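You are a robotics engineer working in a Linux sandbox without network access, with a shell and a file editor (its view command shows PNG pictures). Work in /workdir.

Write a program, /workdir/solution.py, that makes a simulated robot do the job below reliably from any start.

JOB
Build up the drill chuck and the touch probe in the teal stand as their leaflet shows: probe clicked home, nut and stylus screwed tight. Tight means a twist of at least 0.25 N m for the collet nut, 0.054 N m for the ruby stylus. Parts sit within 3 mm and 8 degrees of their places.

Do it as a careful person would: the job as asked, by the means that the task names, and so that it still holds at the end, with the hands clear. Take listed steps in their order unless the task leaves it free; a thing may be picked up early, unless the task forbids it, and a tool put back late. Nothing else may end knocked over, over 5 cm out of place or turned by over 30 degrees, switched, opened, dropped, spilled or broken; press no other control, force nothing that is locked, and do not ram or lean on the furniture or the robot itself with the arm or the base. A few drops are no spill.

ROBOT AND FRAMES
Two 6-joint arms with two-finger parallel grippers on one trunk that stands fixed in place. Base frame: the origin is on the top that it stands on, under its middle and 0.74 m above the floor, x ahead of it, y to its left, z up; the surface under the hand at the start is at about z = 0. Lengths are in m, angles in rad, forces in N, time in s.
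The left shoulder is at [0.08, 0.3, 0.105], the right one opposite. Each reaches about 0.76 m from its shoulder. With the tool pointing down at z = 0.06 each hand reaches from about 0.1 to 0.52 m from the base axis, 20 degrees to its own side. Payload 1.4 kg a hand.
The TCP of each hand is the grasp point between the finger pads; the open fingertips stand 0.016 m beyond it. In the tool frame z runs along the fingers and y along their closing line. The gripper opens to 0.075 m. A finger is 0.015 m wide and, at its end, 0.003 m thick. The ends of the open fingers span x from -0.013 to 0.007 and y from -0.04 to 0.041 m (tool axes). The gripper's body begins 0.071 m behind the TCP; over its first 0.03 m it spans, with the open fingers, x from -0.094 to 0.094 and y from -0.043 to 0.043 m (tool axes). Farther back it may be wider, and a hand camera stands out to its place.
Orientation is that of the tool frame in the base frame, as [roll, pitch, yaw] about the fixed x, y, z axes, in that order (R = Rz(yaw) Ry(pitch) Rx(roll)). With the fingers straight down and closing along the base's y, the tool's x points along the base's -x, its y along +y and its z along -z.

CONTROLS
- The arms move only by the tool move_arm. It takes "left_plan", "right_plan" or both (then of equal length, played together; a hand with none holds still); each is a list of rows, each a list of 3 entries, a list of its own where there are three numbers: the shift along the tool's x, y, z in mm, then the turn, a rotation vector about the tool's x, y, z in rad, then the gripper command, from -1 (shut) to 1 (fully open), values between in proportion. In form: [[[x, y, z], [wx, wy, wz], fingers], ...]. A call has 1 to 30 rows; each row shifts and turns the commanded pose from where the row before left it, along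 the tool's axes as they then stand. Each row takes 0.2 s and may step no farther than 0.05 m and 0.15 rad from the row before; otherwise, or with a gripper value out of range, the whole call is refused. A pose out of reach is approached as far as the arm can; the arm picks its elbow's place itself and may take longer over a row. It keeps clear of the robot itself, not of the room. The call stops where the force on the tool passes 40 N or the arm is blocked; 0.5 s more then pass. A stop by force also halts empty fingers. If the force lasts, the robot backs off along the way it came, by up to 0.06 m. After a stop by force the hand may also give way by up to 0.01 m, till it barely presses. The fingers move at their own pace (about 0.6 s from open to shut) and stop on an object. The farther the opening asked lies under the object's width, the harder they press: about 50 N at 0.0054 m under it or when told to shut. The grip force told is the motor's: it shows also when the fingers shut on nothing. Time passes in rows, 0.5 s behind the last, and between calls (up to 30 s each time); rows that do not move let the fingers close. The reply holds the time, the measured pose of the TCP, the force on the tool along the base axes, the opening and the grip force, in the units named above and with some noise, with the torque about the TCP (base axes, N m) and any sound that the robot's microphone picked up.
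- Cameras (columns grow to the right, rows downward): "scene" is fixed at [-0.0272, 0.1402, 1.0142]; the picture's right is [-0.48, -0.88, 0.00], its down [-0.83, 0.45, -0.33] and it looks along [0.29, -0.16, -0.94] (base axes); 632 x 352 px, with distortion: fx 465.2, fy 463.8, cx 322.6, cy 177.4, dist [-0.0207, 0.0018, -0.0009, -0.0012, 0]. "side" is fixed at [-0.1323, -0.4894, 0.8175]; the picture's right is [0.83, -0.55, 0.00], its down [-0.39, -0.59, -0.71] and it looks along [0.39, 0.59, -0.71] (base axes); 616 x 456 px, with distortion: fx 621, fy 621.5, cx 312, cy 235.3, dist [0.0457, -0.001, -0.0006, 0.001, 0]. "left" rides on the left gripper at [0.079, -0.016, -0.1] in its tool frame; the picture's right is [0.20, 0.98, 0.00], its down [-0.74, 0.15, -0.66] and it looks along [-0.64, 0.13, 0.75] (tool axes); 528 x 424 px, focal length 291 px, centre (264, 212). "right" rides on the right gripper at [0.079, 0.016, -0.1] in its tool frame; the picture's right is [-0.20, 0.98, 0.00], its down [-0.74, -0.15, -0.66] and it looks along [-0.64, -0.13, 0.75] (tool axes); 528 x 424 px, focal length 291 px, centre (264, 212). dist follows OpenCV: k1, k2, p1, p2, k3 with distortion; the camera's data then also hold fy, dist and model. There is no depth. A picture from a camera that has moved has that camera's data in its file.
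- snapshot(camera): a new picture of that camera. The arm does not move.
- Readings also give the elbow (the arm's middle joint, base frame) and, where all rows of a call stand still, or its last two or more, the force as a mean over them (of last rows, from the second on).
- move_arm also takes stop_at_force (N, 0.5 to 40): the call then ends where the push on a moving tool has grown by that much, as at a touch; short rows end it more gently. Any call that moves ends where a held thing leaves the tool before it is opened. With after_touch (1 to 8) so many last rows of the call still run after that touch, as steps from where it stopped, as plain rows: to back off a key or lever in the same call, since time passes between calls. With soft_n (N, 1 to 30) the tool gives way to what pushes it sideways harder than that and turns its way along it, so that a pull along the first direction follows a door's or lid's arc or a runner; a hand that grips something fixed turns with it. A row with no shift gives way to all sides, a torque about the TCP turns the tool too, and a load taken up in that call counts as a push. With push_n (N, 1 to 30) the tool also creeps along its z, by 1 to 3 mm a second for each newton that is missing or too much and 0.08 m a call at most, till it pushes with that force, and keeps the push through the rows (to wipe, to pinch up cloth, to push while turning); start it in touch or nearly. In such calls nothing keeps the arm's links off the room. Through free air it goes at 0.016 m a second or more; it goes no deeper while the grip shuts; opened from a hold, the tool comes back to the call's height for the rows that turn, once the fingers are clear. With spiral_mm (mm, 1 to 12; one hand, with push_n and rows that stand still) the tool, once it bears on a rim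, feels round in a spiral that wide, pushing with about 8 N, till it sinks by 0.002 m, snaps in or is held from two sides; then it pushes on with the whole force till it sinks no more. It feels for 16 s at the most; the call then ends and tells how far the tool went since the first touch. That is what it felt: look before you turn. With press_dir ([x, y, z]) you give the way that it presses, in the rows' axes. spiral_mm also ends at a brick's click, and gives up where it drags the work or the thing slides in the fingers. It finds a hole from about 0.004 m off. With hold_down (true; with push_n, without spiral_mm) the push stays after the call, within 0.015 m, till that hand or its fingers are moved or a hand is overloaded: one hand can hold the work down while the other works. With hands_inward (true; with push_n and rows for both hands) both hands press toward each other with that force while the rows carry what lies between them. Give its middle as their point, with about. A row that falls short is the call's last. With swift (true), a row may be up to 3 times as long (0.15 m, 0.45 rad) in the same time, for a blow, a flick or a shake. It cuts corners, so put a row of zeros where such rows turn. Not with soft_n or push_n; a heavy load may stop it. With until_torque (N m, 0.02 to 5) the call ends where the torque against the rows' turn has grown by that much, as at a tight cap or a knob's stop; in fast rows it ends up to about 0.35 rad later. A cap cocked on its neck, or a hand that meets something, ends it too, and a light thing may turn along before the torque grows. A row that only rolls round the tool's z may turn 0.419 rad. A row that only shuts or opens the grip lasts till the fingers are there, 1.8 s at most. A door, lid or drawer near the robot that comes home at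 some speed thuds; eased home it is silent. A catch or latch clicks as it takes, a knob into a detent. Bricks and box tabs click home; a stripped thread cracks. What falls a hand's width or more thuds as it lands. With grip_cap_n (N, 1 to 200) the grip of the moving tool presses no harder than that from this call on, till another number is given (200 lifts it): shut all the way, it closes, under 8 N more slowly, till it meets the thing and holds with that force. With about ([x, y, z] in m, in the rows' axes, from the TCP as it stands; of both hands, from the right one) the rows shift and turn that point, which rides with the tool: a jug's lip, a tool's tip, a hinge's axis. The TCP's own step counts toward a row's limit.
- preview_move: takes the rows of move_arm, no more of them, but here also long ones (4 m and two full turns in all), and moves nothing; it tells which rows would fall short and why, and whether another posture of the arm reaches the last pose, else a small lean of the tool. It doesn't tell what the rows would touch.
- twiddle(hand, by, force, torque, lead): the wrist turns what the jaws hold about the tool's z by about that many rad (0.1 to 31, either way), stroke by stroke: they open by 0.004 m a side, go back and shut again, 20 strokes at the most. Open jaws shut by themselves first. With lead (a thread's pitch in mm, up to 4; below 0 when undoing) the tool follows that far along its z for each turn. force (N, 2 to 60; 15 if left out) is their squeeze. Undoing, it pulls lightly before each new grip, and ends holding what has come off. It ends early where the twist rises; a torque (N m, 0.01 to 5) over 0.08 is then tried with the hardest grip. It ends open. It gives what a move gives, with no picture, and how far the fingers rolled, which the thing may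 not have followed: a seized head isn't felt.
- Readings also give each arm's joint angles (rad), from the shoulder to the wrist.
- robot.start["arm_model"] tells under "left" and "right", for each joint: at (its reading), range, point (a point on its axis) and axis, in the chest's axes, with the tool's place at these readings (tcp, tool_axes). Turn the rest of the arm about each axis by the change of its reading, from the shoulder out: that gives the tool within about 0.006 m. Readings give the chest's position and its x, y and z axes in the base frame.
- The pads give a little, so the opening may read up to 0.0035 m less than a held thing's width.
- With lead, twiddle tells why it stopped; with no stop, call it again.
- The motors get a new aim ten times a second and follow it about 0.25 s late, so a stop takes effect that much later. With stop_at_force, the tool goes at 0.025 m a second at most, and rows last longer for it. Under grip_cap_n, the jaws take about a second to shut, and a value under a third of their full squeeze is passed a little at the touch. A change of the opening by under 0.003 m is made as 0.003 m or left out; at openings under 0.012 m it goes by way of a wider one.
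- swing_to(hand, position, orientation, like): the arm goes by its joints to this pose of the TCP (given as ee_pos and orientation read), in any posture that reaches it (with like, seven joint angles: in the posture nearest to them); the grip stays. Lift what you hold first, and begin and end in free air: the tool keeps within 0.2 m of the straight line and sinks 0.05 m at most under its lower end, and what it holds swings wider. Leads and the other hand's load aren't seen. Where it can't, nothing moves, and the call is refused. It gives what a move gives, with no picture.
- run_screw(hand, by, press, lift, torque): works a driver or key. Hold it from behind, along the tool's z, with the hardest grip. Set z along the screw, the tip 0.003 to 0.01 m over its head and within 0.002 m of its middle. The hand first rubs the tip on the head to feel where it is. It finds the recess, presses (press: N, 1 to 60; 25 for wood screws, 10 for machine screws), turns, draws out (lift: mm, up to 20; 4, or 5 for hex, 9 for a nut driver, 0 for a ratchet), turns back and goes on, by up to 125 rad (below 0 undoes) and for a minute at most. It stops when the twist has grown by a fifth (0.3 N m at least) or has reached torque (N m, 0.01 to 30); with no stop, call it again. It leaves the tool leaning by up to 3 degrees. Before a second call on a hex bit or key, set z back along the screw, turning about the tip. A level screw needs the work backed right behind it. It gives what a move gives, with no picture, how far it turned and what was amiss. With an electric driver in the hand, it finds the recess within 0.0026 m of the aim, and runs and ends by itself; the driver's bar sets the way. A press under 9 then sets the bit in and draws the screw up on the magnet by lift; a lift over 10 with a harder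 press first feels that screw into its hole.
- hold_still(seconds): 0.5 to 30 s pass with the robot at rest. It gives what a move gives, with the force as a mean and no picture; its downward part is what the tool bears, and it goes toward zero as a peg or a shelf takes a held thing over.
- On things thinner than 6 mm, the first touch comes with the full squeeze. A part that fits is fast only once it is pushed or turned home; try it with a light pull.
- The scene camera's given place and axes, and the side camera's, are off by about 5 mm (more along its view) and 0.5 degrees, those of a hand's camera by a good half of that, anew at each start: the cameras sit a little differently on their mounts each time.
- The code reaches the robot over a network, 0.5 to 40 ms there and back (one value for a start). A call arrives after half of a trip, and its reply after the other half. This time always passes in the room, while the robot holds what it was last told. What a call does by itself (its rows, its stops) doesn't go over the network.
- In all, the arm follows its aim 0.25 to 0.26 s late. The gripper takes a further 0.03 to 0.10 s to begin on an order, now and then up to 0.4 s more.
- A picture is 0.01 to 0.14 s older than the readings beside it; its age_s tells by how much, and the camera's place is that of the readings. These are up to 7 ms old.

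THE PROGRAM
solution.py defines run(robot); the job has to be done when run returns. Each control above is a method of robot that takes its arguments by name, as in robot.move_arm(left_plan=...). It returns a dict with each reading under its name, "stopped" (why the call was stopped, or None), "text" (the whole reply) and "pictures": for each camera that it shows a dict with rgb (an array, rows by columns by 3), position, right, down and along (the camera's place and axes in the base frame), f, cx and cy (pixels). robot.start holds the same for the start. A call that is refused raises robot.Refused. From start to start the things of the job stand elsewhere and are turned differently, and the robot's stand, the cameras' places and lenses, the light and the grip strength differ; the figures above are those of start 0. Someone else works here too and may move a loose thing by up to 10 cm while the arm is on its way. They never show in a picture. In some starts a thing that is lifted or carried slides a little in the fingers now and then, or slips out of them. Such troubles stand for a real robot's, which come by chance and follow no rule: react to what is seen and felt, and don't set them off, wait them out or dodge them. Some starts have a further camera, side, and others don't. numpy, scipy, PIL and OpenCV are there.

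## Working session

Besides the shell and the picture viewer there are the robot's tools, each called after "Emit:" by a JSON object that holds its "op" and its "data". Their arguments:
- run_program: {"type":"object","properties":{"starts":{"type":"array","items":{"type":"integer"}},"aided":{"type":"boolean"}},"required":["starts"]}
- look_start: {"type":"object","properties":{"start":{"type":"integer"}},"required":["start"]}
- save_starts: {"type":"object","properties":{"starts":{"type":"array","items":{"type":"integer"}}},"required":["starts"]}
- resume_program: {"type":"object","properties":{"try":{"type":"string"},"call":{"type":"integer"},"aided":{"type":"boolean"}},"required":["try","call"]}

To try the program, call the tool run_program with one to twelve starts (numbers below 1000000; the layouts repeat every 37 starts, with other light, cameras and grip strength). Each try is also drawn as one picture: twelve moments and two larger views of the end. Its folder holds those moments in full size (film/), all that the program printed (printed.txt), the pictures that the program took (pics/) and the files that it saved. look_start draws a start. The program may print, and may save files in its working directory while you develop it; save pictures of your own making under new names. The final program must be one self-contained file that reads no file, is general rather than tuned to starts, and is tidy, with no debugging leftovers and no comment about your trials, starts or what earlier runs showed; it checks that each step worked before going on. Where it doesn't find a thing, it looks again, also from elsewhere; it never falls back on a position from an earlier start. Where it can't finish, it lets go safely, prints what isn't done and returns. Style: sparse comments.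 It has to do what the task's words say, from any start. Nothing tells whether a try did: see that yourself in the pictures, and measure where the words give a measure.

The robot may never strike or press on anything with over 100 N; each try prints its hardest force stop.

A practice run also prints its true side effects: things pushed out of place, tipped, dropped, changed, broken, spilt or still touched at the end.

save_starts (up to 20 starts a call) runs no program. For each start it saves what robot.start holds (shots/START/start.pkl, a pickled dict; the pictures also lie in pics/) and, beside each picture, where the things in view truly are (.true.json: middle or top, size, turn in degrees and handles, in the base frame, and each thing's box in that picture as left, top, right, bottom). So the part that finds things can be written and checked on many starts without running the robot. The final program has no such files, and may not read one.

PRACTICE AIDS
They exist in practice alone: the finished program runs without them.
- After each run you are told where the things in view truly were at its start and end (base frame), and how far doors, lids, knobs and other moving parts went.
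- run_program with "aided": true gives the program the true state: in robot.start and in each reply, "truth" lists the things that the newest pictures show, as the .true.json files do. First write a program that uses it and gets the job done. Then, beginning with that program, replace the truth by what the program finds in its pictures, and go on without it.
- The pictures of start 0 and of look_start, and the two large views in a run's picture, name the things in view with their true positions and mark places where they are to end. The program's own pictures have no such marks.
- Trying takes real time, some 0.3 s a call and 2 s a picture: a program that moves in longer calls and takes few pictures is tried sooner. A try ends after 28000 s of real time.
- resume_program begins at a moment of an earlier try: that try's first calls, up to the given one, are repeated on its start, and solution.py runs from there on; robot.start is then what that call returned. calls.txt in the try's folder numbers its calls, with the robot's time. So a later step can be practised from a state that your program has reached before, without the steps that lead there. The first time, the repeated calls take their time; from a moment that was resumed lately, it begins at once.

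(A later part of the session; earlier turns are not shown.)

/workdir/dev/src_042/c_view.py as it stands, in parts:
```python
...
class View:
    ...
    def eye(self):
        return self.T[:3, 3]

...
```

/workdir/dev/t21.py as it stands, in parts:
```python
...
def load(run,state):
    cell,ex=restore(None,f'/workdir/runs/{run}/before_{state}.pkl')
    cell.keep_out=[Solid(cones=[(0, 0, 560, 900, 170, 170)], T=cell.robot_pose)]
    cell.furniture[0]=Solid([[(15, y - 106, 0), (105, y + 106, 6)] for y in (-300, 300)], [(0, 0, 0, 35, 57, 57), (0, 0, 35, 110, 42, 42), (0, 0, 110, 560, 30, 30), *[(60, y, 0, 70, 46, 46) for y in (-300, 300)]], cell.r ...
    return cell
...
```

```bash
cd /workdir && cat src/d_arm.py; cat dev/harness.py
```

```text
# ---------------------------------------------------------------- one arm

# What sets the true arm apart from its readings, each with its usual value and its doubt.
USUAL, DOUBT = np.array(
    [(0, 0.015)] * 3 + [(0, 0.065), (0, 0.04), (0, 0.05)]  # joint zeros
    + [(0.004, 0.015), (0, 0.006), (0, 0.004), (0, 0.007), (-0.016, 0.01), (0, 0.001)]  # shift and turn of the whole reach
    + [(0.0009, 0.0004), (0.002, 0.0012), (0.007, 0.003), (0.009, 0.004)]  # flex per N m
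    + [(0.0015, 0.002), (0.002, 0.0015), (-0.002, 0.001), (-0.001, 0.001)]  # play
    + [(0, 0.003)] * 3 + [(0, 0.005)] * 3  # the camera's mount
    + [(0, 0.006), (0, 0.006), (0, 0.006)]).T  # the shoulder's place and heading
STIFFNESS = np.array([80, 80, 80, 10, 10, 10])
PICTURE_SCATTER = np.diag([4e-4] * 3 + [1.5e-3] * 3) ** 2


def step_sizes(path, shift, turn, joint_turn):
    """The steps of a path in joint space, as multiples of the largest ones allowed."""
    T = chain(path)[-1]
    steps = gap(T[:-1], T[1:])
    return np.maximum.reduce([norm(steps[:, :3], axis=1) / shift, norm(steps[:, 3:], axis=1) / turn,
                              np.abs(np.diff(path, axis=0)).max(1) / joint_turn])


def in_range(path):
    """Whether a path keeps within the joints' range, or no farther beyond it than it begins."""
    return not np.isnan(path).any() and slack(path).min() > min(slack(path[0]), 0) - 0.025


class Arm:
    """Joint angles q are always as read; poses are true ones, after calibration."""

    def __init__(self, cell, name):
        self.cell, self.name = cell, name
        self.side = k = 1 if name == "left" else -1
        self.shoulder = pose([0.06, 0.3 * k, 0.105])
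        self.mount = frame([0.0787, -0.0163 * k, -0.1002], [-0.6429, 0.1332 * k, 0.7543], [0.2028 * k, 0.9792, 0])
        self.errors, self.doubt = USUAL.copy(), np.diag(DOUBT ** 2)
        self.sights = []
        self.bias = np.eye(4)
        self.q, self.play = None, np.zeros(6)
        self.load, self.load_pose, self.grasp, self.bearing = None, None, None, 1.0
        self.push = np.zeros(6)
        self.fingers = 1.0
        self.unsent = np.zeros(3)

    def read(self, reply):
        T = pose(reply[self.name + "_ee_pos"], Rotation.from_euler("xyz", reply[self.name + "_orientation"]).as_rotvec())
        q = joints_for(inv(self.shoulder) @ T)
        if self.q is None:
            self.aim = self.command = q
        else:
            self.play = np.clip(self.play + (q - self.q) / 0.002, -1, 1)
        self.q = q
        self.opening = reply[self.name + "_opening"]
        self.force = np.array(reply[self.name + "_contact_force"])
        self.torque = np.array(reply[self.name + "_wrist_torque"])

    def strain(self, q):
        """How far each of the first twenty errors puts the joints off their readings."""
        frames, eye = chain(np.nan_to_num(q, nan=0.5)), np.eye(6)
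        torque = weight_torque(frames, LINK_MASS) - 0.4 * self.effort(frames)
        J = jacobian(frames)
        reach = np.tile(eye, q.shape[:-1] + (1, 1))
        reach[..., :3, 3:] = np.cross(frames[-1][..., None, :3, 3], np.eye(3))
        reach = J.swapaxes(-1, -2) @ np.linalg.solve(J @ J.swapaxes(-1, -2) + 1e-4 * eye, reach)
        return np.concatenate([0 * J + eye, reach, (eye * torque[..., None])[..., 1:5],
                               (eye * np.tanh(10 * torque[..., None]))[..., [1, 4]], (0 * J + eye * self.play)[..., [0, 5]]], -1)

    def root(self, errors):
        return self.cell.robot_pose @ self.shoulder @ pose([*errors[26:28], 0], errors[28] * Z)

    def lens(self, errors=None):
        return nudge(self.mount, (self.errors if errors is None else errors)[20:26])

    def camera_model(self, q, strain, errors):
        return self.root(errors) @ chain(q + strain @ errors[:20])[-1] @ self.lens(errors)

    def camera_slopes(self, q, strain):
        T = self.camera_model(q, strain, self.errors)
        return T, np.stack([gap(T, self.camera_model(q, strain, self.errors + e)) for e in 1e-5 * np.eye(len(DOUBT))], -1) / 1e-5

    def calibrate(self):
        q, strain, seen, information = map(np.array, zip(*self.sights))
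        weight = information @ inv(np.eye(6) + PICTURE_SCATTER @ information)
        for _ in range(2):
            T, J = self.camera_slopes(q, strain)
            miss = gap(T, seen)
            w = weight
            for _ in range(3):
                self.doubt = inv(np.einsum("nia,nij,njb->ab", J, w, J, optimize=True) + np.diag(DOUBT ** -2))
                step = self.doubt @ (np.einsum("nia,nij,nj->a", J, w, miss, optimize=True) + (USUAL - self.errors) / DOUBT ** 2)
                rest = miss - J @ step
                w = weight / (1 + np.einsum("ni,nij,nj->n", rest, weight, rest) / 25)[:, None, None]
            self.errors = self.errors + step

    def frames(self, q):
        root = self.bias @ self.root(self.errors)
        return [root @ F for F in chain(q + self.strain(q) @ self.errors[:20])]

    @property
    def tool(self):
        return self.frames(self.q)[-1]

    def solve(self, T, roughly=False):
        T = inv(self.bias @ self.root(self.errors)) @ T
        shifted = inv(pose(self.errors[6:9], self.errors[9:12])) @ T
        q = joints_for(shifted) - self.errors[:6]
        for _ in range(0 if roughly else 3):
            known = np.nan_to_num(q, nan=0.5)
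            shifted = nudge(shifted, gap(chain(known + self.strain(known) @ self.errors[:20])[-1], T))
            q = joints_for(shifted) - self.errors[:6] + 0 * q
        return q

    def balls(self, q, opening=None):
        """The balls of the links, and those of the hand."""
        frames = self.frames(q)
        links = np.concatenate([moved_balls(frames[j], b) for j, b in LINK_BALLS.items()], -2)
        return links, moved_balls(frames[-1], hand_balls(self.opening if opening is None else opening, self.side))

    def effort(self, frames):
        """The joint torques that bear the load and make the push."""
        push = (self.push.reshape(2, 3) @ self.cell.robot_pose[:3, :3]).ravel()
        weights = [(6, self.bearing * self.load.mass, carry(self.load_pose, self.load.centre)[0])] if self.load else []
        return push @ jacobian(frames) - weight_torque(frames, weights)

    def row(self, A, B):
        """The row from one commanded pose to the next. Shifts are taken in tenths of a mm, so the rest is carried on."""
        wanted = B[:3, 3] - A[:3, 3] + self.unsent
        shift = (wanted @ A[:3, :3] / MM).round(1)
        self.unsent = wanted - A[:3, :3] @ shift * MM
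        return [shift.tolist(), rotvec(inv(A) @ B).tolist(), float(self.fingers)]

    def follow(self, path, **options):
        """Plays a list of joint aims, a row each. Returns why it stopped short, or None."""
        self.aim = path[-1]
        path = np.vstack([self.command, np.clip(path + self.effort(chain(np.array(path))) / STIFFNESS, LOW - 0.02, HIGH + 0.02)])
        pieces = step_sizes(path, 0.04, 0.12, 0.16).astype(int) + 1
        path = np.vstack([np.linspace(a, b, n + 1)[1:] for a, b, n in zip(path, path[1:], pieces)])
        for i in range(0, len(path), 30):
            commands = np.vstack([self.command, path[i:i + 30]])
            T = chain(commands)[-1]
            self.command = commands[-1]
            reply = self.cell.ask("move_arm", **{self.name + "_plan": list(map(self.row, T, T[1:]))}, **options)
            if reply["stopped"] or "out of reach" in reply["text"]:
                self.aim = self.command = self.q
                return reply["stopped"] or "out of reach"
        return None

    def rows_through(self, corners, pace=1.0):
        """Joint aims along straight joint moves from the present aim, easing in and out."""
        corners = np.vstack([self.aim, corners])
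        fine = np.vstack([corners[:1]] + [np.linspace(a, b, 21)[1:] for a, b in zip(corners, corners[1:])])
        length = np.r_[0, np.cumsum(step_sizes(fine, 0.03, 0.095, 0.12) / pace + 1e-9)]
        t = np.linspace(0, 1, int(length[-1]) + 2)[1:]
        at = length[-1] * (t - 0.4 * np.sin(2 * PI * t) / (2 * PI))
        return np.column_stack([np.interp(at, length, column) for column in fine.T])

    def through(self, poses, **options):
        """Leads the tool through these poses, a row each; the aim keeps its lead over the readings."""
        q = self.solve(np.concatenate([self.tool[None], poses]))
        if not in_range(q):
            raise Trouble(f"the {self.name} arm can't reach that far")
        return self.follow(self.aim + q[1:] - q[0], **options)

    def reaches(self, T):
        """Whether the robot's own control, which keeps a margin round its body, lets the tool go straight to T."""
        q = self.solve(np.array([self.tool, T]))
        if not in_range(q):
            return False
        step = inv(chain(self.command)[-1]) @ chain(self.command + q[1] - q[0])[-1]
        row = [(step[:3, 3] / MM).tolist(), rotvec(step).tolist(), float(self.fingers)]
        return "fall short" not in self.cell.ask("preview_move", **{self.name + "_plan": [row]})["text"]

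    def move(self, T, speed=0.08, **options):
        step = gap(self.tool, T)
        rows = int(max(norm(step[:3]), 0.15 * norm(step[3:])) / (0.2 * speed)) + 1
        return self.through(glide(self.tool, T, rows), **options)

    def shift(self, by, speed=0.08, **options):
        return self.move(pose(by) @ self.tool, speed, **options)

    def settle(self, T, within=0.0007, tries=8):
        """Leads the aim on until the tool is at T."""
        for _ in range(tries):
            miss = gap(self.tool, T)
            if max(norm(miss[:3]), 0.06 * norm(miss[3:])) < within:
                break
            self.move(T)

    def grip(self, opening, **options):
        self.fingers = np.clip(2 * opening / FULL_OPEN - 1, -1, 1)
        self.follow([self.aim], **options)

    def relax(self):
        """Takes off whatever the arm presses or bears."""
        self.push, self.bearing = np.zeros(6), 0.0
        self.follow([self.q])

    def resync(self):
        """In free air, a lag beyond the joints' friction means that the command isn't where it is thought to be."""
        lag = self.aim - self.q - 0.003 * self.play
        excess = lag - lag.clip(-0.01, 0.01) * (1 if self.load else 0.7)
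        self.aim, self.command = self.aim - excess, self.command - excess


# ---- dev harness
import pickle, time, os, sys, traceback
np.set_printoptions(precision=4, suppress=True, linewidth=200)
LOGF = open('dev.txt', 'w')
def say(*a):
    print(*a, file=LOGF, flush=True)
KEPT = [0]
def mm(v): return (np.asarray(v) * 1000).round(1)
class Log:
    def __init__(s, robot):
        s.r = robot; s.log = [('start', {}, robot.start)]; s.start = robot.start; s.Refused = robot.Refused; s.truth = {}; s.note(robot.start); s.n = 0
    def note(s, r):
        for t in r.get('truth') or []: s.truth[t['name']] = t
    def __getattr__(s, n):
        def f(**k):
            r = getattr(s.r, n)(**k); s.log.append((n, k, r)); r.get('stopped') and say('   STOP', len(s.log) - 1, r['stopped']); s.note(r); s.last = r if 'clock' in r else s.__dict__.get('last')
            return r
        return f
    def save(s):
        out = []
        for n, k, r in s.log:
            r = dict(r); r['pictures'] = {a: dict(b) for a, b in dict(r.get('pictures', {})).items()}; out.append((n, k, r))
        pickle.dump(out, open('log.pkl', 'wb'))
def flat(o):
    if isinstance(o, (Cell,)): return ('@cell',)
    if isinstance(o, (View, Solid, Arm)): return ('@', type(o).__name__, {k: (('@part', v.name) if k == 'load' and v else ('@grasp', {a: b for a, b in v.__dict__.items() if a != 'arm'}) if k == 'grasp' and v else flat(v)) for k, v in o.__dict__.items() if k not in ('image', 'maps')})
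    if isinstance(o, list): return [flat(x) for x in o]
    if isinstance(o, dict): return {k: flat(x) for k, x in o.items()}
    return o
def unflat(o, cell):
    if isinstance(o, tuple) and len(o) and isinstance(o[0], str):
        if o[0] == '@cell': return cell
        if o[0] == '@part': return cell.parts[o[1]]
        if o[0] == '@grasp':
            x = object.__new__(Grasp); x.__dict__.update(o[1]); return x
        if o[0] == '@':
            x = object.__new__(globals()[o[1]]); x.__dict__.update({k: unflat(v, cell) for k, v in o[2].items()})
            if o[1] == 'View': x.maps = {}; x.image = cv2.GaussianBlur(x.rgb.astype(np.float32), (0, 0), 0.6)
            return x
    if isinstance(o, list): return [unflat(x, cell) for x in o]
    if isinstance(o, dict): return {k: unflat(x, cell) for k, x in o.items()}
    return o
def dump(cell, name, **extra):
    d = {k: flat(v) for k, v in cell.__dict__.items() if k != 'robot'}; d['loose'] = [('@part', p.name) for p in cell.loose]; d['handled'] = None
    pickle.dump((d, flat(extra)), open(name + '.pkl', 'wb')); say('state', name, 'clock', cell.robot.last['clock'])
def restore(robot, path):
    d, extra = pickle.load(open(path, 'rb')); cell = object.__new__(Cell); cell.robot = robot
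    cell.parts = unflat(d.pop('parts'), cell)
    for k, v in d.items(): setattr(cell, k, unflat(v, cell))
    for a in cell.arms:
        for k, v in dict(helping=False, grasp=None, command=a.aim, bearing=1., push=np.zeros(6)).items(): a.__dict__.setdefault(k, v)
    for a in cell.arms:
        if a.grasp: a.grasp.arm = a
    cell.__dict__.setdefault('whim', 0.); cell.__dict__.setdefault('handled', None)
    cell.__dict__.setdefault('loose', [cell.parts[n] for n in ORDER])
    if not cell.__dict__.get('fixed_cameras'): cell.fixed_cameras = {}
    for n, p in cell.parts.items(): p.__dict__.update({k: v for k, v in Part(n).__dict__.items() if k != 'T'})
    return cell, unflat(extra, cell)
TRUE = {'chuck': 'collet chuck', 'shank': 'probe shank', 'probe': 'touch probe', 'collet': 'gold collet', 'drill': 'twist drill', 'nut': 'collet nut', 'stylus': 'ruby stylus'}
def check(cell, truth, only=None, o=None):
    d = truth.get('twist drill')
    if not truth: return
    o = cell.__dict__.setdefault('_o', None) if o is None else o
    if o is None: o = cell._o = np.array([.257, d['centre'][1] + .2105, 0])
    for n, p in cell.parts.items():
        t = truth.get(TRUE[n])
        if t and (only is None or n in only): say('   ', n, 'true', mm(t['centre'] - o), t['tilt'], t['yaw'], 'mine-true', None if p.T is None else (mm(carry(p.T, np.array([p.middle * Z]))[0] - t['centre'] + o), round(np.degrees(tilt(p.T)))))
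def keep(view, name, cell=None, parts=()):
    im = cv2.resize((255 * (view.rgb[..., ::-1] / 255) ** .8).astype(np.uint8), None, fx=2, fy=2, interpolation=cv2.INTER_CUBIC)
    for p in parts:
        for x, y in view.project(view.edges_of(p, cell.solids())[:, :3]): cv2.circle(im, (int((2 * x + .5) * 16), int((2 * y + .5) * 16)), 12, (0, 0, 255), -1, cv2.LINE_AA, 4)
    KEPT[0] += 1; cv2.imwrite('%03d_%s.jpg' % (KEPT[0], name), im)
def resume(robot, path):
    r = Log(robot); cell, ex = restore(r, '/workdir/runs/' + path + '.pkl'); r.last = robot.start
    return r, cell, ex
def st(arm,n,T=None):
    say(n,'tcp',mm(arm.tool[:3,3]),*(() if T is None else ('miss',mm(gap(arm.tool,T)))),'lag',mm(arm.aim-arm.q),mm(gap(chain(arm.q)[-1],chain(arm.aim)[-1])[:3]),'F',arm.force.round(1),'open',mm(arm.opening))
T0=time.time()
```

```bash
cd /workdir && python - <<'EOF'
import pickle,numpy as np
np.set_printoptions(precision=3,suppress=True,linewidth=200)
L=pickle.load(open('runs/044_start128/log.pkl','rb'))
for i in list(range(182,188))+list(range(260,268))+[282,283,284,311,312,313,329,330,331,342,344,353]:
    n,k,r=L[i]
    if n!='move_arm': print(i,n); continue
    h='right' if 'right_plan' in k else 'left'
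    print(i,n,h,len(k[h+'_plan']),'clock',r['clock'],'q',np.array(r['right_joint angles']),'p',np.array(r['right_ee_pos']),'F',r['right_contact_force'],'|',r['stopped'])
print(L[185][2]['text'][:1500]); print(L[265][2]['text'][:1500]); print(L[265][1]); print(L[283][1]); print(L[312][1])
for j in L[0][2]['arm_model']['right']['joints'] if 'joints' in L[0][2]['arm_model']['right'] else [L[0][2]['arm_model']['right']]: print(j)
EOF
grep -n "LOW\b\|HIGH\b" src/b_model.py src/a_geom.py | head; grep -n "def slack" -A8 src/*.py; grep -l "was blocked" runs/0[34]*/dev.txt
```

```text
182 move_arm right 5 clock 312.6 q [0.908 0.764 0.    0.983 1.033 1.518 1.635] p [0.352 0.158 0.09 ] F [-1.7, -2.7, -5.5] | None
183 hold_still
184 snapshot
185 move_arm right 30 clock 324.6 q [ 1.36  -0.307  0.     2.414 -0.382  2.246  0.258] p [0.233 0.055 0.209] F [-0.2, 0.4, -2.4] | stopped in row 30 (right hand): the arm was blocked; the commanded pose is now the measured one
186 move_arm right 29 clock 334.7 q [1.353 0.4   0.    1.44  1.11  1.442 1.731] p [0.089 0.13  0.113] F [-1.4, -4.5, -7.0] | None
187 preview_move
260 move_arm right 1 clock 441.2 q [ 1.386 -0.351  0.     2.442 -0.326  2.304  0.154] p [0.231 0.036 0.202] F [-0.3, 1.1, -4.2] | None
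261 move_arm right 1 clock 441.9 q [ 1.384 -0.349  0.     2.442 -0.326  2.306  0.157] p [0.232 0.036 0.201] F [-0.6, 0.2, -4.6] | None
262 move_arm right 1 clock 442.7 q [ 1.381 -0.351  0.     2.442 -0.326  2.306  0.157] p [0.233 0.035 0.202] F [-1.4, -0.2, -4.0] | None
263 move_arm right 1 clock 443.4 q [ 1.382 -0.349  0.     2.435 -0.326  2.311  0.154] p [0.233 0.035 0.204] F [0.2, -0.7, -5.1] | None
264 move_arm right 1 clock 444.2 q [ 1.384 -0.349  0.     2.435 -0.323  2.311  0.155] p [0.233 0.035 0.203] F [0.4, 0.7, -5.0] | None
265 move_arm right 1 clock 445.4 q [ 1.388 -0.333  0.     2.447 -0.257  2.295  0.175] p [0.228 0.032 0.18 ] F [1.6, 1.4, -2.8] | stopped in row 1 (right hand): the arm was blocked; the commanded pose is now the measured one
266 move_arm right 4 clock 447.3 q [ 1.388 -0.304  0.     2.513 -0.496  2.318  0.145] p [0.233 0.04  0.188] F [-0.9, -0.9, 0.9] | stopped in row 4 (right hand): the arm was blocked; the commanded pose is now the measured one
267 move_arm right 1 clock 448.0 q [ 1.388 -0.304  0.     2.513 -0.497  2.318  0.145] p [0.233 0.04  0.188] F [-0.4, -0.4, 0.0] | None
282 move_arm right 1 clock 477.1 q [ 1.381 -0.358  0.     2.386 -0.22   2.295  0.187] p [0.231 0.036 0.208] F [0.0, -2.2, -4.1] | None
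283 move_arm right 1 clock 478.4 q [ 1.375 -0.337  0.     2.398 -0.161  2.276  0.204] p [0.229 0.032 0.184] F [1.1, 2.1, -2.7] | stopped in row 1 (right hand): the arm was blocked; the commanded pose is now the measured one
284 move_arm right 3 clock 479.8 q [ 1.374 -0.356  0.     2.379 -0.297  2.307  0.161] p [0.236 0.039 0.225] F [-0.2, 0.5, -8.1] | None
311 move_arm right 1 clock 499.6 q [ 1.375 -0.34   0.     2.433 -0.283  2.288  0.183] p [0.232 0.036 0.193] F [-0.8, 1.1, -3.1] | None
312 move_arm right 1 clock 500.8 q [ 1.377 -0.321  0.     2.454 -0.232  2.272  0.206] p [0.228 0.032 0.168] F [1.1, 1.3, -2.0] | stopped in row 1 (right hand): the arm was blocked; the commanded pose is now the measured one
313 move_arm right 4 clock 502.3 q [ 1.384 -0.298  0.     2.515 -0.51   2.328  0.15 ] p [0.235 0.039 0.188] F [-1.3, -3.2, 3.2] | None
329 move_arm right 1 clock 530.4 q [ 1.386 -0.356  0.     2.423 -0.314  2.314  0.143] p [0.233 0.035 0.21 ] F [-0.5, 4.8, -0.6] | None
330 move_arm right 1 clock 531.7 q [ 1.396 -0.342  0.     2.445 -0.253  2.299  0.162] p [0.226 0.032 0.184] F [0.7, 1.8, -1.6] | stopped in row 1 (right hand): the arm was blocked; the commanded pose is now the measured one
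331 move_arm right 3 clock 533.3 q [ 1.398 -0.356  0.     2.449 -0.298  2.32   0.129] p [0.228 0.032 0.196] F [-0.1, 0.0, -2.5] | stopped in row 3 (right hand): the arm was blocked; the commanded pose is now the measured one
342 move_arm right 1 clock 542.7 q [ 1.395 -0.339  0.     2.456 -0.262  2.299  0.164] p [0.226 0.031 0.18 ] F [0.8, 0.9, -2.8] | stopped in row 1 (right hand): the arm was blocked; the commanded pose is now the measured one
344 move_arm right 2 clock 545.3 q [ 1.395 -0.344  0.     2.45  -0.251  2.306  0.171] p [0.226 0.03  0.181] F [0.4, 1.4, -3.2] | stopped in row 2 (right hand): the arm was blocked; the commanded pose is now the measured one
353 move_arm right 1 clock 553.0 q [ 1.398 -0.332  0.     2.464 -0.283  2.309  0.145] p [0.227 0.031 0.177] F [0.5, 0.5, -2.5] | stopped in row 1 (right hand): the arm was blocked; the commanded pose is now the measured one
clock: 324.6
left_ee_pos: [0.2123, 0.4286, 0.2944]
left_orientation: [3.135, 0.801, -2.44]
left_contact_force: [0.3, 0.1, 0.4]
left_wrist_torque: [-0.01, 0.0, 0.01]
left_opening: 0.0418
left_grasp_force: 0.0
left_joint angles: [-0.691, -0.599, 0.0, 1.67, 1.269, 1.585, 0.007]
left_elbow: [-0.0391, 0.218, 0.3231]
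right_ee_pos: [0.2334, 0.0548, 0.2089]
right_orientation: [2.208, 1.368, 2.876]
right_contact_force: [-0.2, 0.4, -2.4]
right_wrist_torque: [0.04, 0.04, -0.05]
right_opening: 0.0455
right_grasp_force: 52.6
right_joint angles: [1.36, -0.307, 0.0, 2.414, -0.382, 2.246, 0.258]
right_elbow: [0.0469, -0.3589, 0.3571]
right joints allow a turn about the tool's z of: [1.745, -2.269]
chest position: [0.0001, -0.0, 0.1048]
chest axes: [[1.0, 0.0, 0.0], [0.0, 1.0, 0.0], [0.0, 0.0, 1.0]]
stops so far: 1
stopped in row 30 (right hand): the arm was blocked; the commanded pose is now the measured one
clock: 445.4
left_ee_pos: [0.2985, 0.1439, 0.2027]
left_orientation: [2.369, -0.791, -0.743]
left_contact_force: [1.0, -0.5, 0.5]
left_wrist_torque: [-0.02, 0.0, -0.01]
left_opening: 0.0418
left_grasp_force: 0.1
left_joint angles: [-0.033, -0.07, 0.0, 2.046, 1.414, 0.546, 1.888]
left_elbow: [0.0622, 0.3, 0.368]
right_ee_pos: [0.2278, 0.0322, 0.1802]
right_orientation: [-3.06, 1.358, -2.416]
right_contact_force: [1.6, 1.4, -2.8]
right_wrist_torque: [0.06, -0.02, -0.02]
right_opening: 0.0452
right_grasp_force: 53.2
right_joint angles: [1.388, -0.333, 0.0, 2.447, -0.257, 2.295, 0.175]
right_elbow: [0.0481, -0.3651, 0.3539]
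right joints allow a turn about the tool's z of: [1.92, -2.094]
chest position: [0.0001, -0.0, 0.1048]
chest axes: [[1.0, 0.0, 0.0], [0.0, 1.0, 0.0], [0.0, 0.0, 1.0]]
stops so far: 2
stopped in row 1 (right hand): the arm was blocked; the commanded pose is now the measured one
{'right_plan': [[[3.2, 1.2, -0.6], [-0.005450289841997202, 0.0023933743392622153, -0.0004528897533604013], -1.0]]}
{'right_plan': [[[0.7, -0.3, 2.0], [0.0019501287697681682, 0.0010946903486165525, -0.0006196923150462529], -1.0]]}
{'right_plan': [[[3.9, -0.8, 0.4], [0.004371012886613792, 0.002661554818710693, 0.0003931129890391431], -1.0]]}
{'at': [0.00838, 0.41556, 0.0, 1.28404, 1.41599, 1.56312, 0.00524], 'range': [[-2.58309, 3.01942], [-1.53589, 2.05949], [0.0, 0.0], [0.03491, 3.05433], [-1.53589, 1.53589], [0.03491, 3.10669], [-2.05949, 2.05949]], 'point': [[0.06, -0.3, -0.0409], [0.08, -0.2998, 0.0], [0.08, -0.2998, 0.0], [0.1866, -0.2989, 0.2416], [0.4373, -0.2968, 0.2696], [0.4787, -0.2965, 0.1966], [0.4401, -0.2966, 0.1603]], 'axis': [[0.0, 0.0, 1.0], [-0.0083, 1.0, 0.0], [0.0, 0.0, 0.0], [-0.0083, 1.0, 0.0], [-0.0083, 1.0, 0.0], [-0.9996, -0.0083, -0.0259], [0.0259, 0.0079, -0.9996]], 'slides': [False, False, False, False, False, False, False], 'tcp': [0.3995, -0.2957, 0.0282], 'tool_axes': [[-0.9997, -0.0031, -0.0259], [-0.0033, 1.0, 0.0078], [0.0259, 0.0079, -0.9996]]}
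src/a_geom.py:87:LOW = np.array([-2.5, -1.5, -1.25, -3.07, -1.5, -2.03])
src/a_geom.py:88:HIGH = np.array([2.5, 2.02, 1.45, -0.07, 1.5, 2.03])
src/a_geom.py:139:    return np.nan_to_num(np.minimum(q - LOW, HIGH - q).min(-1), nan=-1)
src/a_geom.py:138:def slack(q):
src/a_geom.py-139-    return np.nan_to_num(np.minimum(q - LOW, HIGH - q).min(-1), nan=-1)
src/a_geom.py-140-
src/a_geom.py-141-
src/a_geom.py-142-def weight_torque(frames, weights):
src/a_geom.py-143-    torque = np.zeros(frames[0].shape[:-2] + (6,))
src/a_geom.py-144-    for link, mass, centre in weights:
src/a_geom.py-145-        at = carry(frames[link], np.array([centre]))[..., 0, :]
src/a_geom.py-146-        for j in range(1, min(link, 5) + 1):
runs/030_start13/dev.txt
runs/043_start124/dev.txt
runs/044_start128/dev.txt
```

```bash
cd /workdir && cat > dev/t40.py <<'EOF'
import pickle,numpy as np,sys
from scipy.spatial.transform import Rotation as R
np.set_printoptions(precision=3,suppress=True,linewidth=200)
def P(r,h):
    T=np.eye(4);T[:3,3]=r[h+'_ee_pos'];T[:3,:3]=R.from_euler('xyz',r[h+'_orientation']).as_matrix();return T
for run in sys.argv[1:]:
    L=pickle.load(open('runs/%s/log.pkl'%run,'rb'))
    C={h:P(L[0][2],h) for h in('left','right')};last=dict(C);out=[]
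    for i,(n,k,r) in enumerate(L):
        if n!='move_arm': continue
        for h in C:
            for row in k.get(h+'_plan',[]):
                S=np.eye(4);S[:3,3]=np.array(row[0])/1000;S[:3,:3]=R.from_rotvec(row[1]).as_matrix();C[h]=C[h]@S
            if h+'_plan' in k:
                M=P(r,h);ref=last[h] if r['stopped'] else M
                d=np.linalg.norm(C[h][:3,3]-ref[:3,3]);a=np.linalg.norm(R.from_matrix(C[h][:3,:3].T@ref[:3,:3]).as_rotvec())
                out.append((i,h,len(k[h+'_plan']),round(d*1000,1),round(a,3),(r['stopped'] or '')[:50]))
                if r['stopped']: C[h]=M
                last[h]=M
    print(run)
    for o in out:
        if 'blocked' in o[5] or 'the arm' in o[5]: print('  B',o)
    for o in sorted([o for o in out if not o[5]],key=lambda o:-o[3])[:6]: print('   ',o)
    for o in sorted([o for o in out if not o[5]],key=lambda o:-o[4])[:3]: print('   a',o)
EOF
python dev/t40.py 044_start128 043_start124 044_start131 044_start134; grep -n -B6 -A6 "was blocked" runs/043_start124/dev.txt | cut -c1-200; grep -n "mass" src/b_model.py | head
```

```text
044_start128
  B (185, 'right', 30, np.float64(243.2), np.float64(1.72), 'stopped in row 30 (right hand): the arm was blocke')
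  B (265, 'right', 1, np.float64(2.5), np.float64(0.016), 'stopped in row 1 (right hand): the arm was blocked')
  B (266, 'right', 4, np.float64(26.9), np.float64(0.21), 'stopped in row 4 (right hand): the arm was blocked')
  B (283, 'right', 1, np.float64(23.3), np.float64(0.085), 'stopped in row 1 (right hand): the arm was blocked')
  B (312, 'right', 1, np.float64(4.4), np.float64(0.042), 'stopped in row 1 (right hand): the arm was blocked')
  B (330, 'right', 1, np.float64(10.6), np.float64(0.053), 'stopped in row 1 (right hand): the arm was blocked')
  B (331, 'right', 3, np.float64(58.0), np.float64(0.212), 'stopped in row 3 (right hand): the arm was blocked')
  B (342, 'right', 1, np.float64(0.9), np.float64(0.01), 'stopped in row 1 (right hand): the arm was blocked')
  B (344, 'right', 2, np.float64(10.7), np.float64(0.053), 'stopped in row 2 (right hand): the arm was blocked')
  B (353, 'right', 1, np.float64(8.8), np.float64(0.043), 'stopped in row 1 (right hand): the arm was blocked')
    (907, 'right', 3, np.float64(81.8), np.float64(0.307), '')
    (906, 'right', 3, np.float64(74.1), np.float64(0.272), '')
    (905, 'right', 3, np.float64(63.9), np.float64(0.234), '')
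    (904, 'right', 3, np.float64(53.5), np.float64(0.192), '')
    (404, 'right', 7, np.float64(52.9), np.float64(0.172), '')
    (405, 'right', 6, np.float64(52.6), np.float64(0.171), '')
   a (907, 'right', 3, np.float64(81.8), np.float64(0.307), '')
   a (906, 'right', 3, np.float64(74.1), np.float64(0.272), '')
   a (905, 'right', 3, np.float64(63.9), np.float64(0.234), '')
043_start124
  B (806, 'right', 28, np.float64(90.4), np.float64(0.286), 'stopped in row 28 (right hand): the arm was blocke')
    (839, 'left', 3, np.float64(29.8), np.float64(0.133), '')
    (838, 'left', 3, np.float64(25.9), np.float64(0.112), '')
    (137, 'left', 4, np.float64(25.5), np.float64(0.087), '')
    (135, 'left', 2, np.float64(24.5), np.float64(0.077), '')
    (783, 'right', 1, np.float64(23.8), np.float64(0.076), '')
    (136, 'left', 2, np.float64(23.1), np.float64(0.081), '')
   a (839, 'left', 3, np.float64(29.8), np.float64(0.133), '')
   a (838, 'left', 3, np.float64(25.9), np.float64(0.112), '')
   a (837, 'left', 3, np.float64(20.3), np.float64(0.089), '')
044_start131
    (927, 'left', 3, np.float64(41.1), np.float64(0.181), '')
    (926, 'left', 3, np.float64(35.6), np.float64(0.154), '')
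    (887, 'right', 27, np.float64(34.9), np.float64(0.141), '')
    (925, 'left', 3, np.float64(27.7), np.float64(0.12), '')
    (145, 'left', 1, np.float64(27.1), np.float64(0.104), '')
    (144, 'left', 1, np.float64(26.8), np.float64(0.106), '')
   a (927, 'left', 3, np.float64(41.1), np.float64(0.181), '')
   a (926, 'left', 3, np.float64(35.6), np.float64(0.154), '')
   a (887, 'right', 27, np.float64(34.9), np.float64(0.141), '')
044_start134
    (920, 'left', 3, np.float64(50.2), np.float64(0.224), '')
    (919, 'left', 3, np.float64(43.8), np.float64(0.197), '')
    (918, 'left', 3, np.float64(36.3), np.float64(0.164), '')
    (296, 'left', 17, np.float64(33.4), np.float64(0.107), '')
    (424, 'left', 1, np.float64(29.0), np.float64(0.102), '')
    (425, 'left', 1, np.float64(28.8), np.float64(0.105), '')
   a (920, 'left', 3, np.float64(50.2), np.float64(0.224), '')
   a (919, 'left', 3, np.float64(43.8), np.float64(0.197), '')
   a (918, 'left', 3, np.float64(36.3), np.float64(0.164), '')
317-  sight 1 0.94 [-0.4  0.4  0.   6.3 -0.  -0. ]
318-    probe true [ -1.  -48.5 145. ] 1 -85.0 mine-true (array([0.7, 0.7, 2.4]), 0)
319-  hover tcp [ -4.2 -52.3 144.4] miss [-0.3  0.1  1.   2.6 -0.6 -0.1] lag [-1.  -6.8  6.2  6.3 -3.1 -6.9] [ 0.2 -2.3 -0.1] F [-0.7  0.6 -2.5] open 38.9
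320-     low [ 0.6 -0.2 12.7] [0.6 2.8] 2.6 [-0.3 -0.1 -2.2]
321-     low [ 0.3  0.  12.5] [-0.3 -1.4] 5.1 [-0.4  0.2 -1.1]
322-  height 128.5
323:   STOP 806 stopped in row 28 (right hand): the arm was blocked; the commanded pose is now the measured one
324-  wiggled [ -1.    1.7 124.2] [0.8 1.7 0.5]
325-  host 0.81 [ 0.   0.1  0.  -0.9  0.3 -0. ]
326-  sight 1 0.94 [ 1.7 -0.  -0.  20.2  8.6 -0.5]
327-    probe true [  0.  -47.5 136. ] 2 -84.0 mine-true (array([0.8, 1. , 2.1]), 2)
328-  height [  0.2   1.2 121.6]
329-  standing 1 [(np.float64(0.96), np.float64(120.4)), (np.float64(0.96), np.float64(120.9))] [  0.6 -46.4 120.4] [15.6 -9.6]
142:# Turned profiles as (z, radius, material up to the next point), the bore at the top, the mass, and the tilts it can rest at.
164:        rows, bore, self.mass, rests = PROFILES[name]
```

```bash
cd /workdir && cat > dev/t41.py <<'EOF'
import pickle,numpy as np,sys,glob
from scipy.spatial.transform import Rotation as R
np.set_printoptions(precision=1,suppress=True,linewidth=200)
def P(r,h):
    T=np.eye(4);T[:3,3]=r[h+'_ee_pos'];T[:3,:3]=R.from_euler('xyz',r[h+'_orientation']).as_matrix();return T
def scan(run,show=()):
    L=pickle.load(open('runs/%s/log.pkl'%run,'rb'))
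    C={h:P(L[0][2],h) for h in('left','right')};ok=dict(left=True,right=True);out=[]
    for i,(n,k,r) in enumerate(L):
        if n!='move_arm': continue
        for h in C:
            if h+'_plan' not in k: continue
            for row in k[h+'_plan']:
                S=np.eye(4);S[:3,3]=np.array(row[0])/1000;S[:3,:3]=R.from_rotvec(row[1]).as_matrix();prev=C[h];C[h]=C[h]@S
            M=P(r,h);e=(C[h][:3,3]-M[:3,3])*1000;a=np.linalg.norm(R.from_matrix(C[h][:3,:3].T@M[:3,:3]).as_rotvec())
            rec=(i,h,len(k[h+'_plan']),e,round(float(np.linalg.norm(e)),1),round(float(a),3),'laststep',(C[h][:3,3]-prev[:3,3])*1000,(r['stopped'] or '')[:50])
            if i in show: print(rec)
            if ok[h]: out.append(rec)
            if r['stopped']:
                ok[h]=False; C[h]=M.copy()
    return out
scan('044_start128',range(178,187))
for run in sorted(glob.glob('runs/04[34]*')):
    o=scan(run[5:])
    print(run)
    for x in sorted([x for x in o if np.linalg.norm(x[7])>.3],key=lambda x:-x[4])[:2]: print('   ',x)
EOF
python dev/t41.py
```

```text
(178, 'right', 1, array([-0.7,  1.1, -2.3]), 2.7, 0.009, 'laststep', array([-0. ,  0.5,  1.1]), '')
(179, 'right', 1, array([-0.5,  0.6, -2.2]), 2.4, 0.005, 'laststep', array([0., 0., 0.]), '')
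(180, 'right', 2, array([ 1.5, 10.2, 20.6]), 23.1, 0.068, 'laststep', array([-0.1, -0.2,  4. ]), '')
(181, 'right', 2, array([ 1.4,  9.9, 25. ]), 26.9, 0.07, 'laststep', array([-1.8, -2.4,  3.8]), '')
(182, 'right', 5, array([ 2.3,  7.5, 24.2]), 25.4, 0.069, 'laststep', array([ 0. , -0.4,  7. ]), '')
(185, 'right', 30, array([ 1.1,  7.9, 71.6]), 72.0, 0.26, 'laststep', array([ 0.4, -5.1, -8.9]), 'stopped in row 30 (right hand): the arm was blocke')
(186, 'right', 29, array([-10.9, -15.1, -23.9]), 30.3, 0.096, 'laststep', array([-5.6, -0.3,  5.5]), '')
runs/043_start120
    (277, 'left', 1, array([ 2.2, -9.2, 23.8]), 25.6, 0.088, 'laststep', array([-0.2,  0.3, -4.4]), '')
    (269, 'left', 1, array([ 1.4, -7.7, 24.1]), 25.3, 0.089, 'laststep', array([-0.3,  1. ,  2.3]), '')
runs/043_start121
    (93, 'left', 1, array([ 5.6, -8.2, 21.2]), 23.5, 0.092, 'laststep', array([-0.7, -0.1,  1.8]), '')
    (94, 'left', 1, array([ 5.1, -8.1, 21. ]), 23.1, 0.093, 'laststep', array([-0.7,  0. ,  1.4]), '')
runs/043_start122
    (675, 'right', 27, array([ -2.1, -10.7, -35.7]), 37.3, 0.145, 'laststep', array([-0.4,  0.3, -0.1]), '')
    (204, 'right', 1, array([ 3.7,  8.1, 36. ]), 37.1, 0.126, 'laststep', array([-0.4,  0.4,  1.2]), '')
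runs/043_start123
    (110, 'right', 30, array([-420.2,  226.8,   66.4]), 482.1, 1.347, 'laststep', array([-11.7,   1. , -15.6]), '')
    (487, 'right', 24, array([-406. ,  241.2,   43. ]), 474.2, 1.357, 'laststep', array([-11.4,   5.2, -12.3]), '')
runs/043_start124
    (806, 'right', 28, array([-14.7, -31.7, -76.8]), 84.4, 0.279, 'laststep', array([-0.3,  0.3,  0.1]), 'stopped in row 28 (right hand): the arm was blocke')
    (137, 'left', 4, array([ 8.6,  0.5, 24. ]), 25.5, 0.087, 'laststep', array([ 0. , -0.6,  7.1]), '')
runs/043_start125
    (124, 'left', 30, array([ 9.3, 10.2, 24.9]), 28.5, 0.11, 'laststep', array([ 4.9, -6.7,  4.3]), '')
    (121, 'left', 4, array([ 3.4, 12.7, 22.1]), 25.7, 0.091, 'laststep', array([ 0.3, -0.4,  7.4]), '')
runs/043_start126
    (75, 'right', 1, array([-7.9,  1.7, 30.1]), 31.1, 0.09, 'laststep', array([-1.3,  0. ,  2.2]), '')
    (74, 'right', 1, array([-6.6,  0.9, 30.2]), 30.9, 0.091, 'laststep', array([-1.1,  0.1,  4.6]), '')
runs/043_start77
    (707, 'right', 28, array([-11.1, -26.7, -54. ]), 61.3, 0.228, 'laststep', array([-0.3,  0.3,  0.1]), '')
    (221, 'right', 2, array([ 4.9, 18.2, 25.7]), 31.9, 0.105, 'laststep', array([-0. , -0.1,  4.1]), '')
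runs/044_start120
    (250, 'left', 1, array([  1.8, -10. ,  26.7]), 28.6, 0.103, 'laststep', array([-0.3,  0.1,  1.4]), '')
    (260, 'left', 1, array([ 2.5, -9.9, 26.7]), 28.5, 0.093, 'laststep', array([-0.7,  0.2,  2.1]), '')
runs/044_start127
    (120, 'left', 1, array([12.4,  5.8, 21.7]), 25.7, 0.101, 'laststep', array([1. , 0. , 0.2]), '')
    (121, 'left', 1, array([11.9,  5.6, 21.5]), 25.2, 0.105, 'laststep', array([ 0.8, -0.2,  0.5]), '')
runs/044_start128
    (185, 'right', 30, array([ 1.1,  7.9, 71.6]), 72.0, 0.26, 'laststep', array([ 0.4, -5.1, -8.9]), 'stopped in row 30 (right hand): the arm was blocke')
    (72, 'left', 3, array([  5.8, -24.2,  30.5]), 39.4, 0.128, 'laststep', array([-0.1,  0.1,  4.2]), '')
runs/044_start129
    (265, 'left', 1, array([ 5.9, -0.7, 16.1]), 17.2, 0.073, 'laststep', array([ 0.5, -0.5,  2.1]), '')
    (125, 'left', 2, array([ 5.3,  1.2, 16.2]), 17.1, 0.054, 'laststep', array([ 0. , -0. ,  4.1]), '')
runs/044_start130
    (734, 'right', 28, array([-20.1, -21.5, -61.7]), 68.3, 0.25, 'laststep', array([-0.4,  0.2, -0.1]), '')
    (152, 'right', 2, array([ 0.6,  4.4, 30.3]), 30.6, 0.116, 'laststep', array([ 0.1, -0.6, -3.1]), '')
runs/044_start131
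    (395, 'right', 13, array([-51.7,  71.8,  66.5]), 110.7, 0.163, 'laststep', array([-6.2, 10.4, -0.7]), 'stopped in row 7 (right hand): the held thing left')
    (145, 'left', 1, array([ 8.5, -9.1, 24. ]), 27.1, 0.104, 'laststep', array([ 0.1, -0.9,  0.9]), '')
runs/044_start133
    (652, 'right', 27, array([-12.9, -19.8, -49. ]), 54.4, 0.217, 'laststep', array([-0.4,  0.3, -0.1]), '')
    (102, 'left', 1, array([ 2.4, -3.8, 24. ]), 24.5, 0.113, 'laststep', array([-0.5, -1.5,  0.4]), '')
runs/044_start134
    (260, 'left', 30, array([ -73.8, -127.6,   71.4]), 163.8, 0.784, 'laststep', array([ -5.4, -13.6,  -0.2]), 'stopped in row 22 (left hand): the held thing left')
    (145, 'left', 1, array([ 8.7, -7.2, 23. ]), 25.6, 0.102, 'laststep', array([-0.5, -0.9,  0.5]), '')
```

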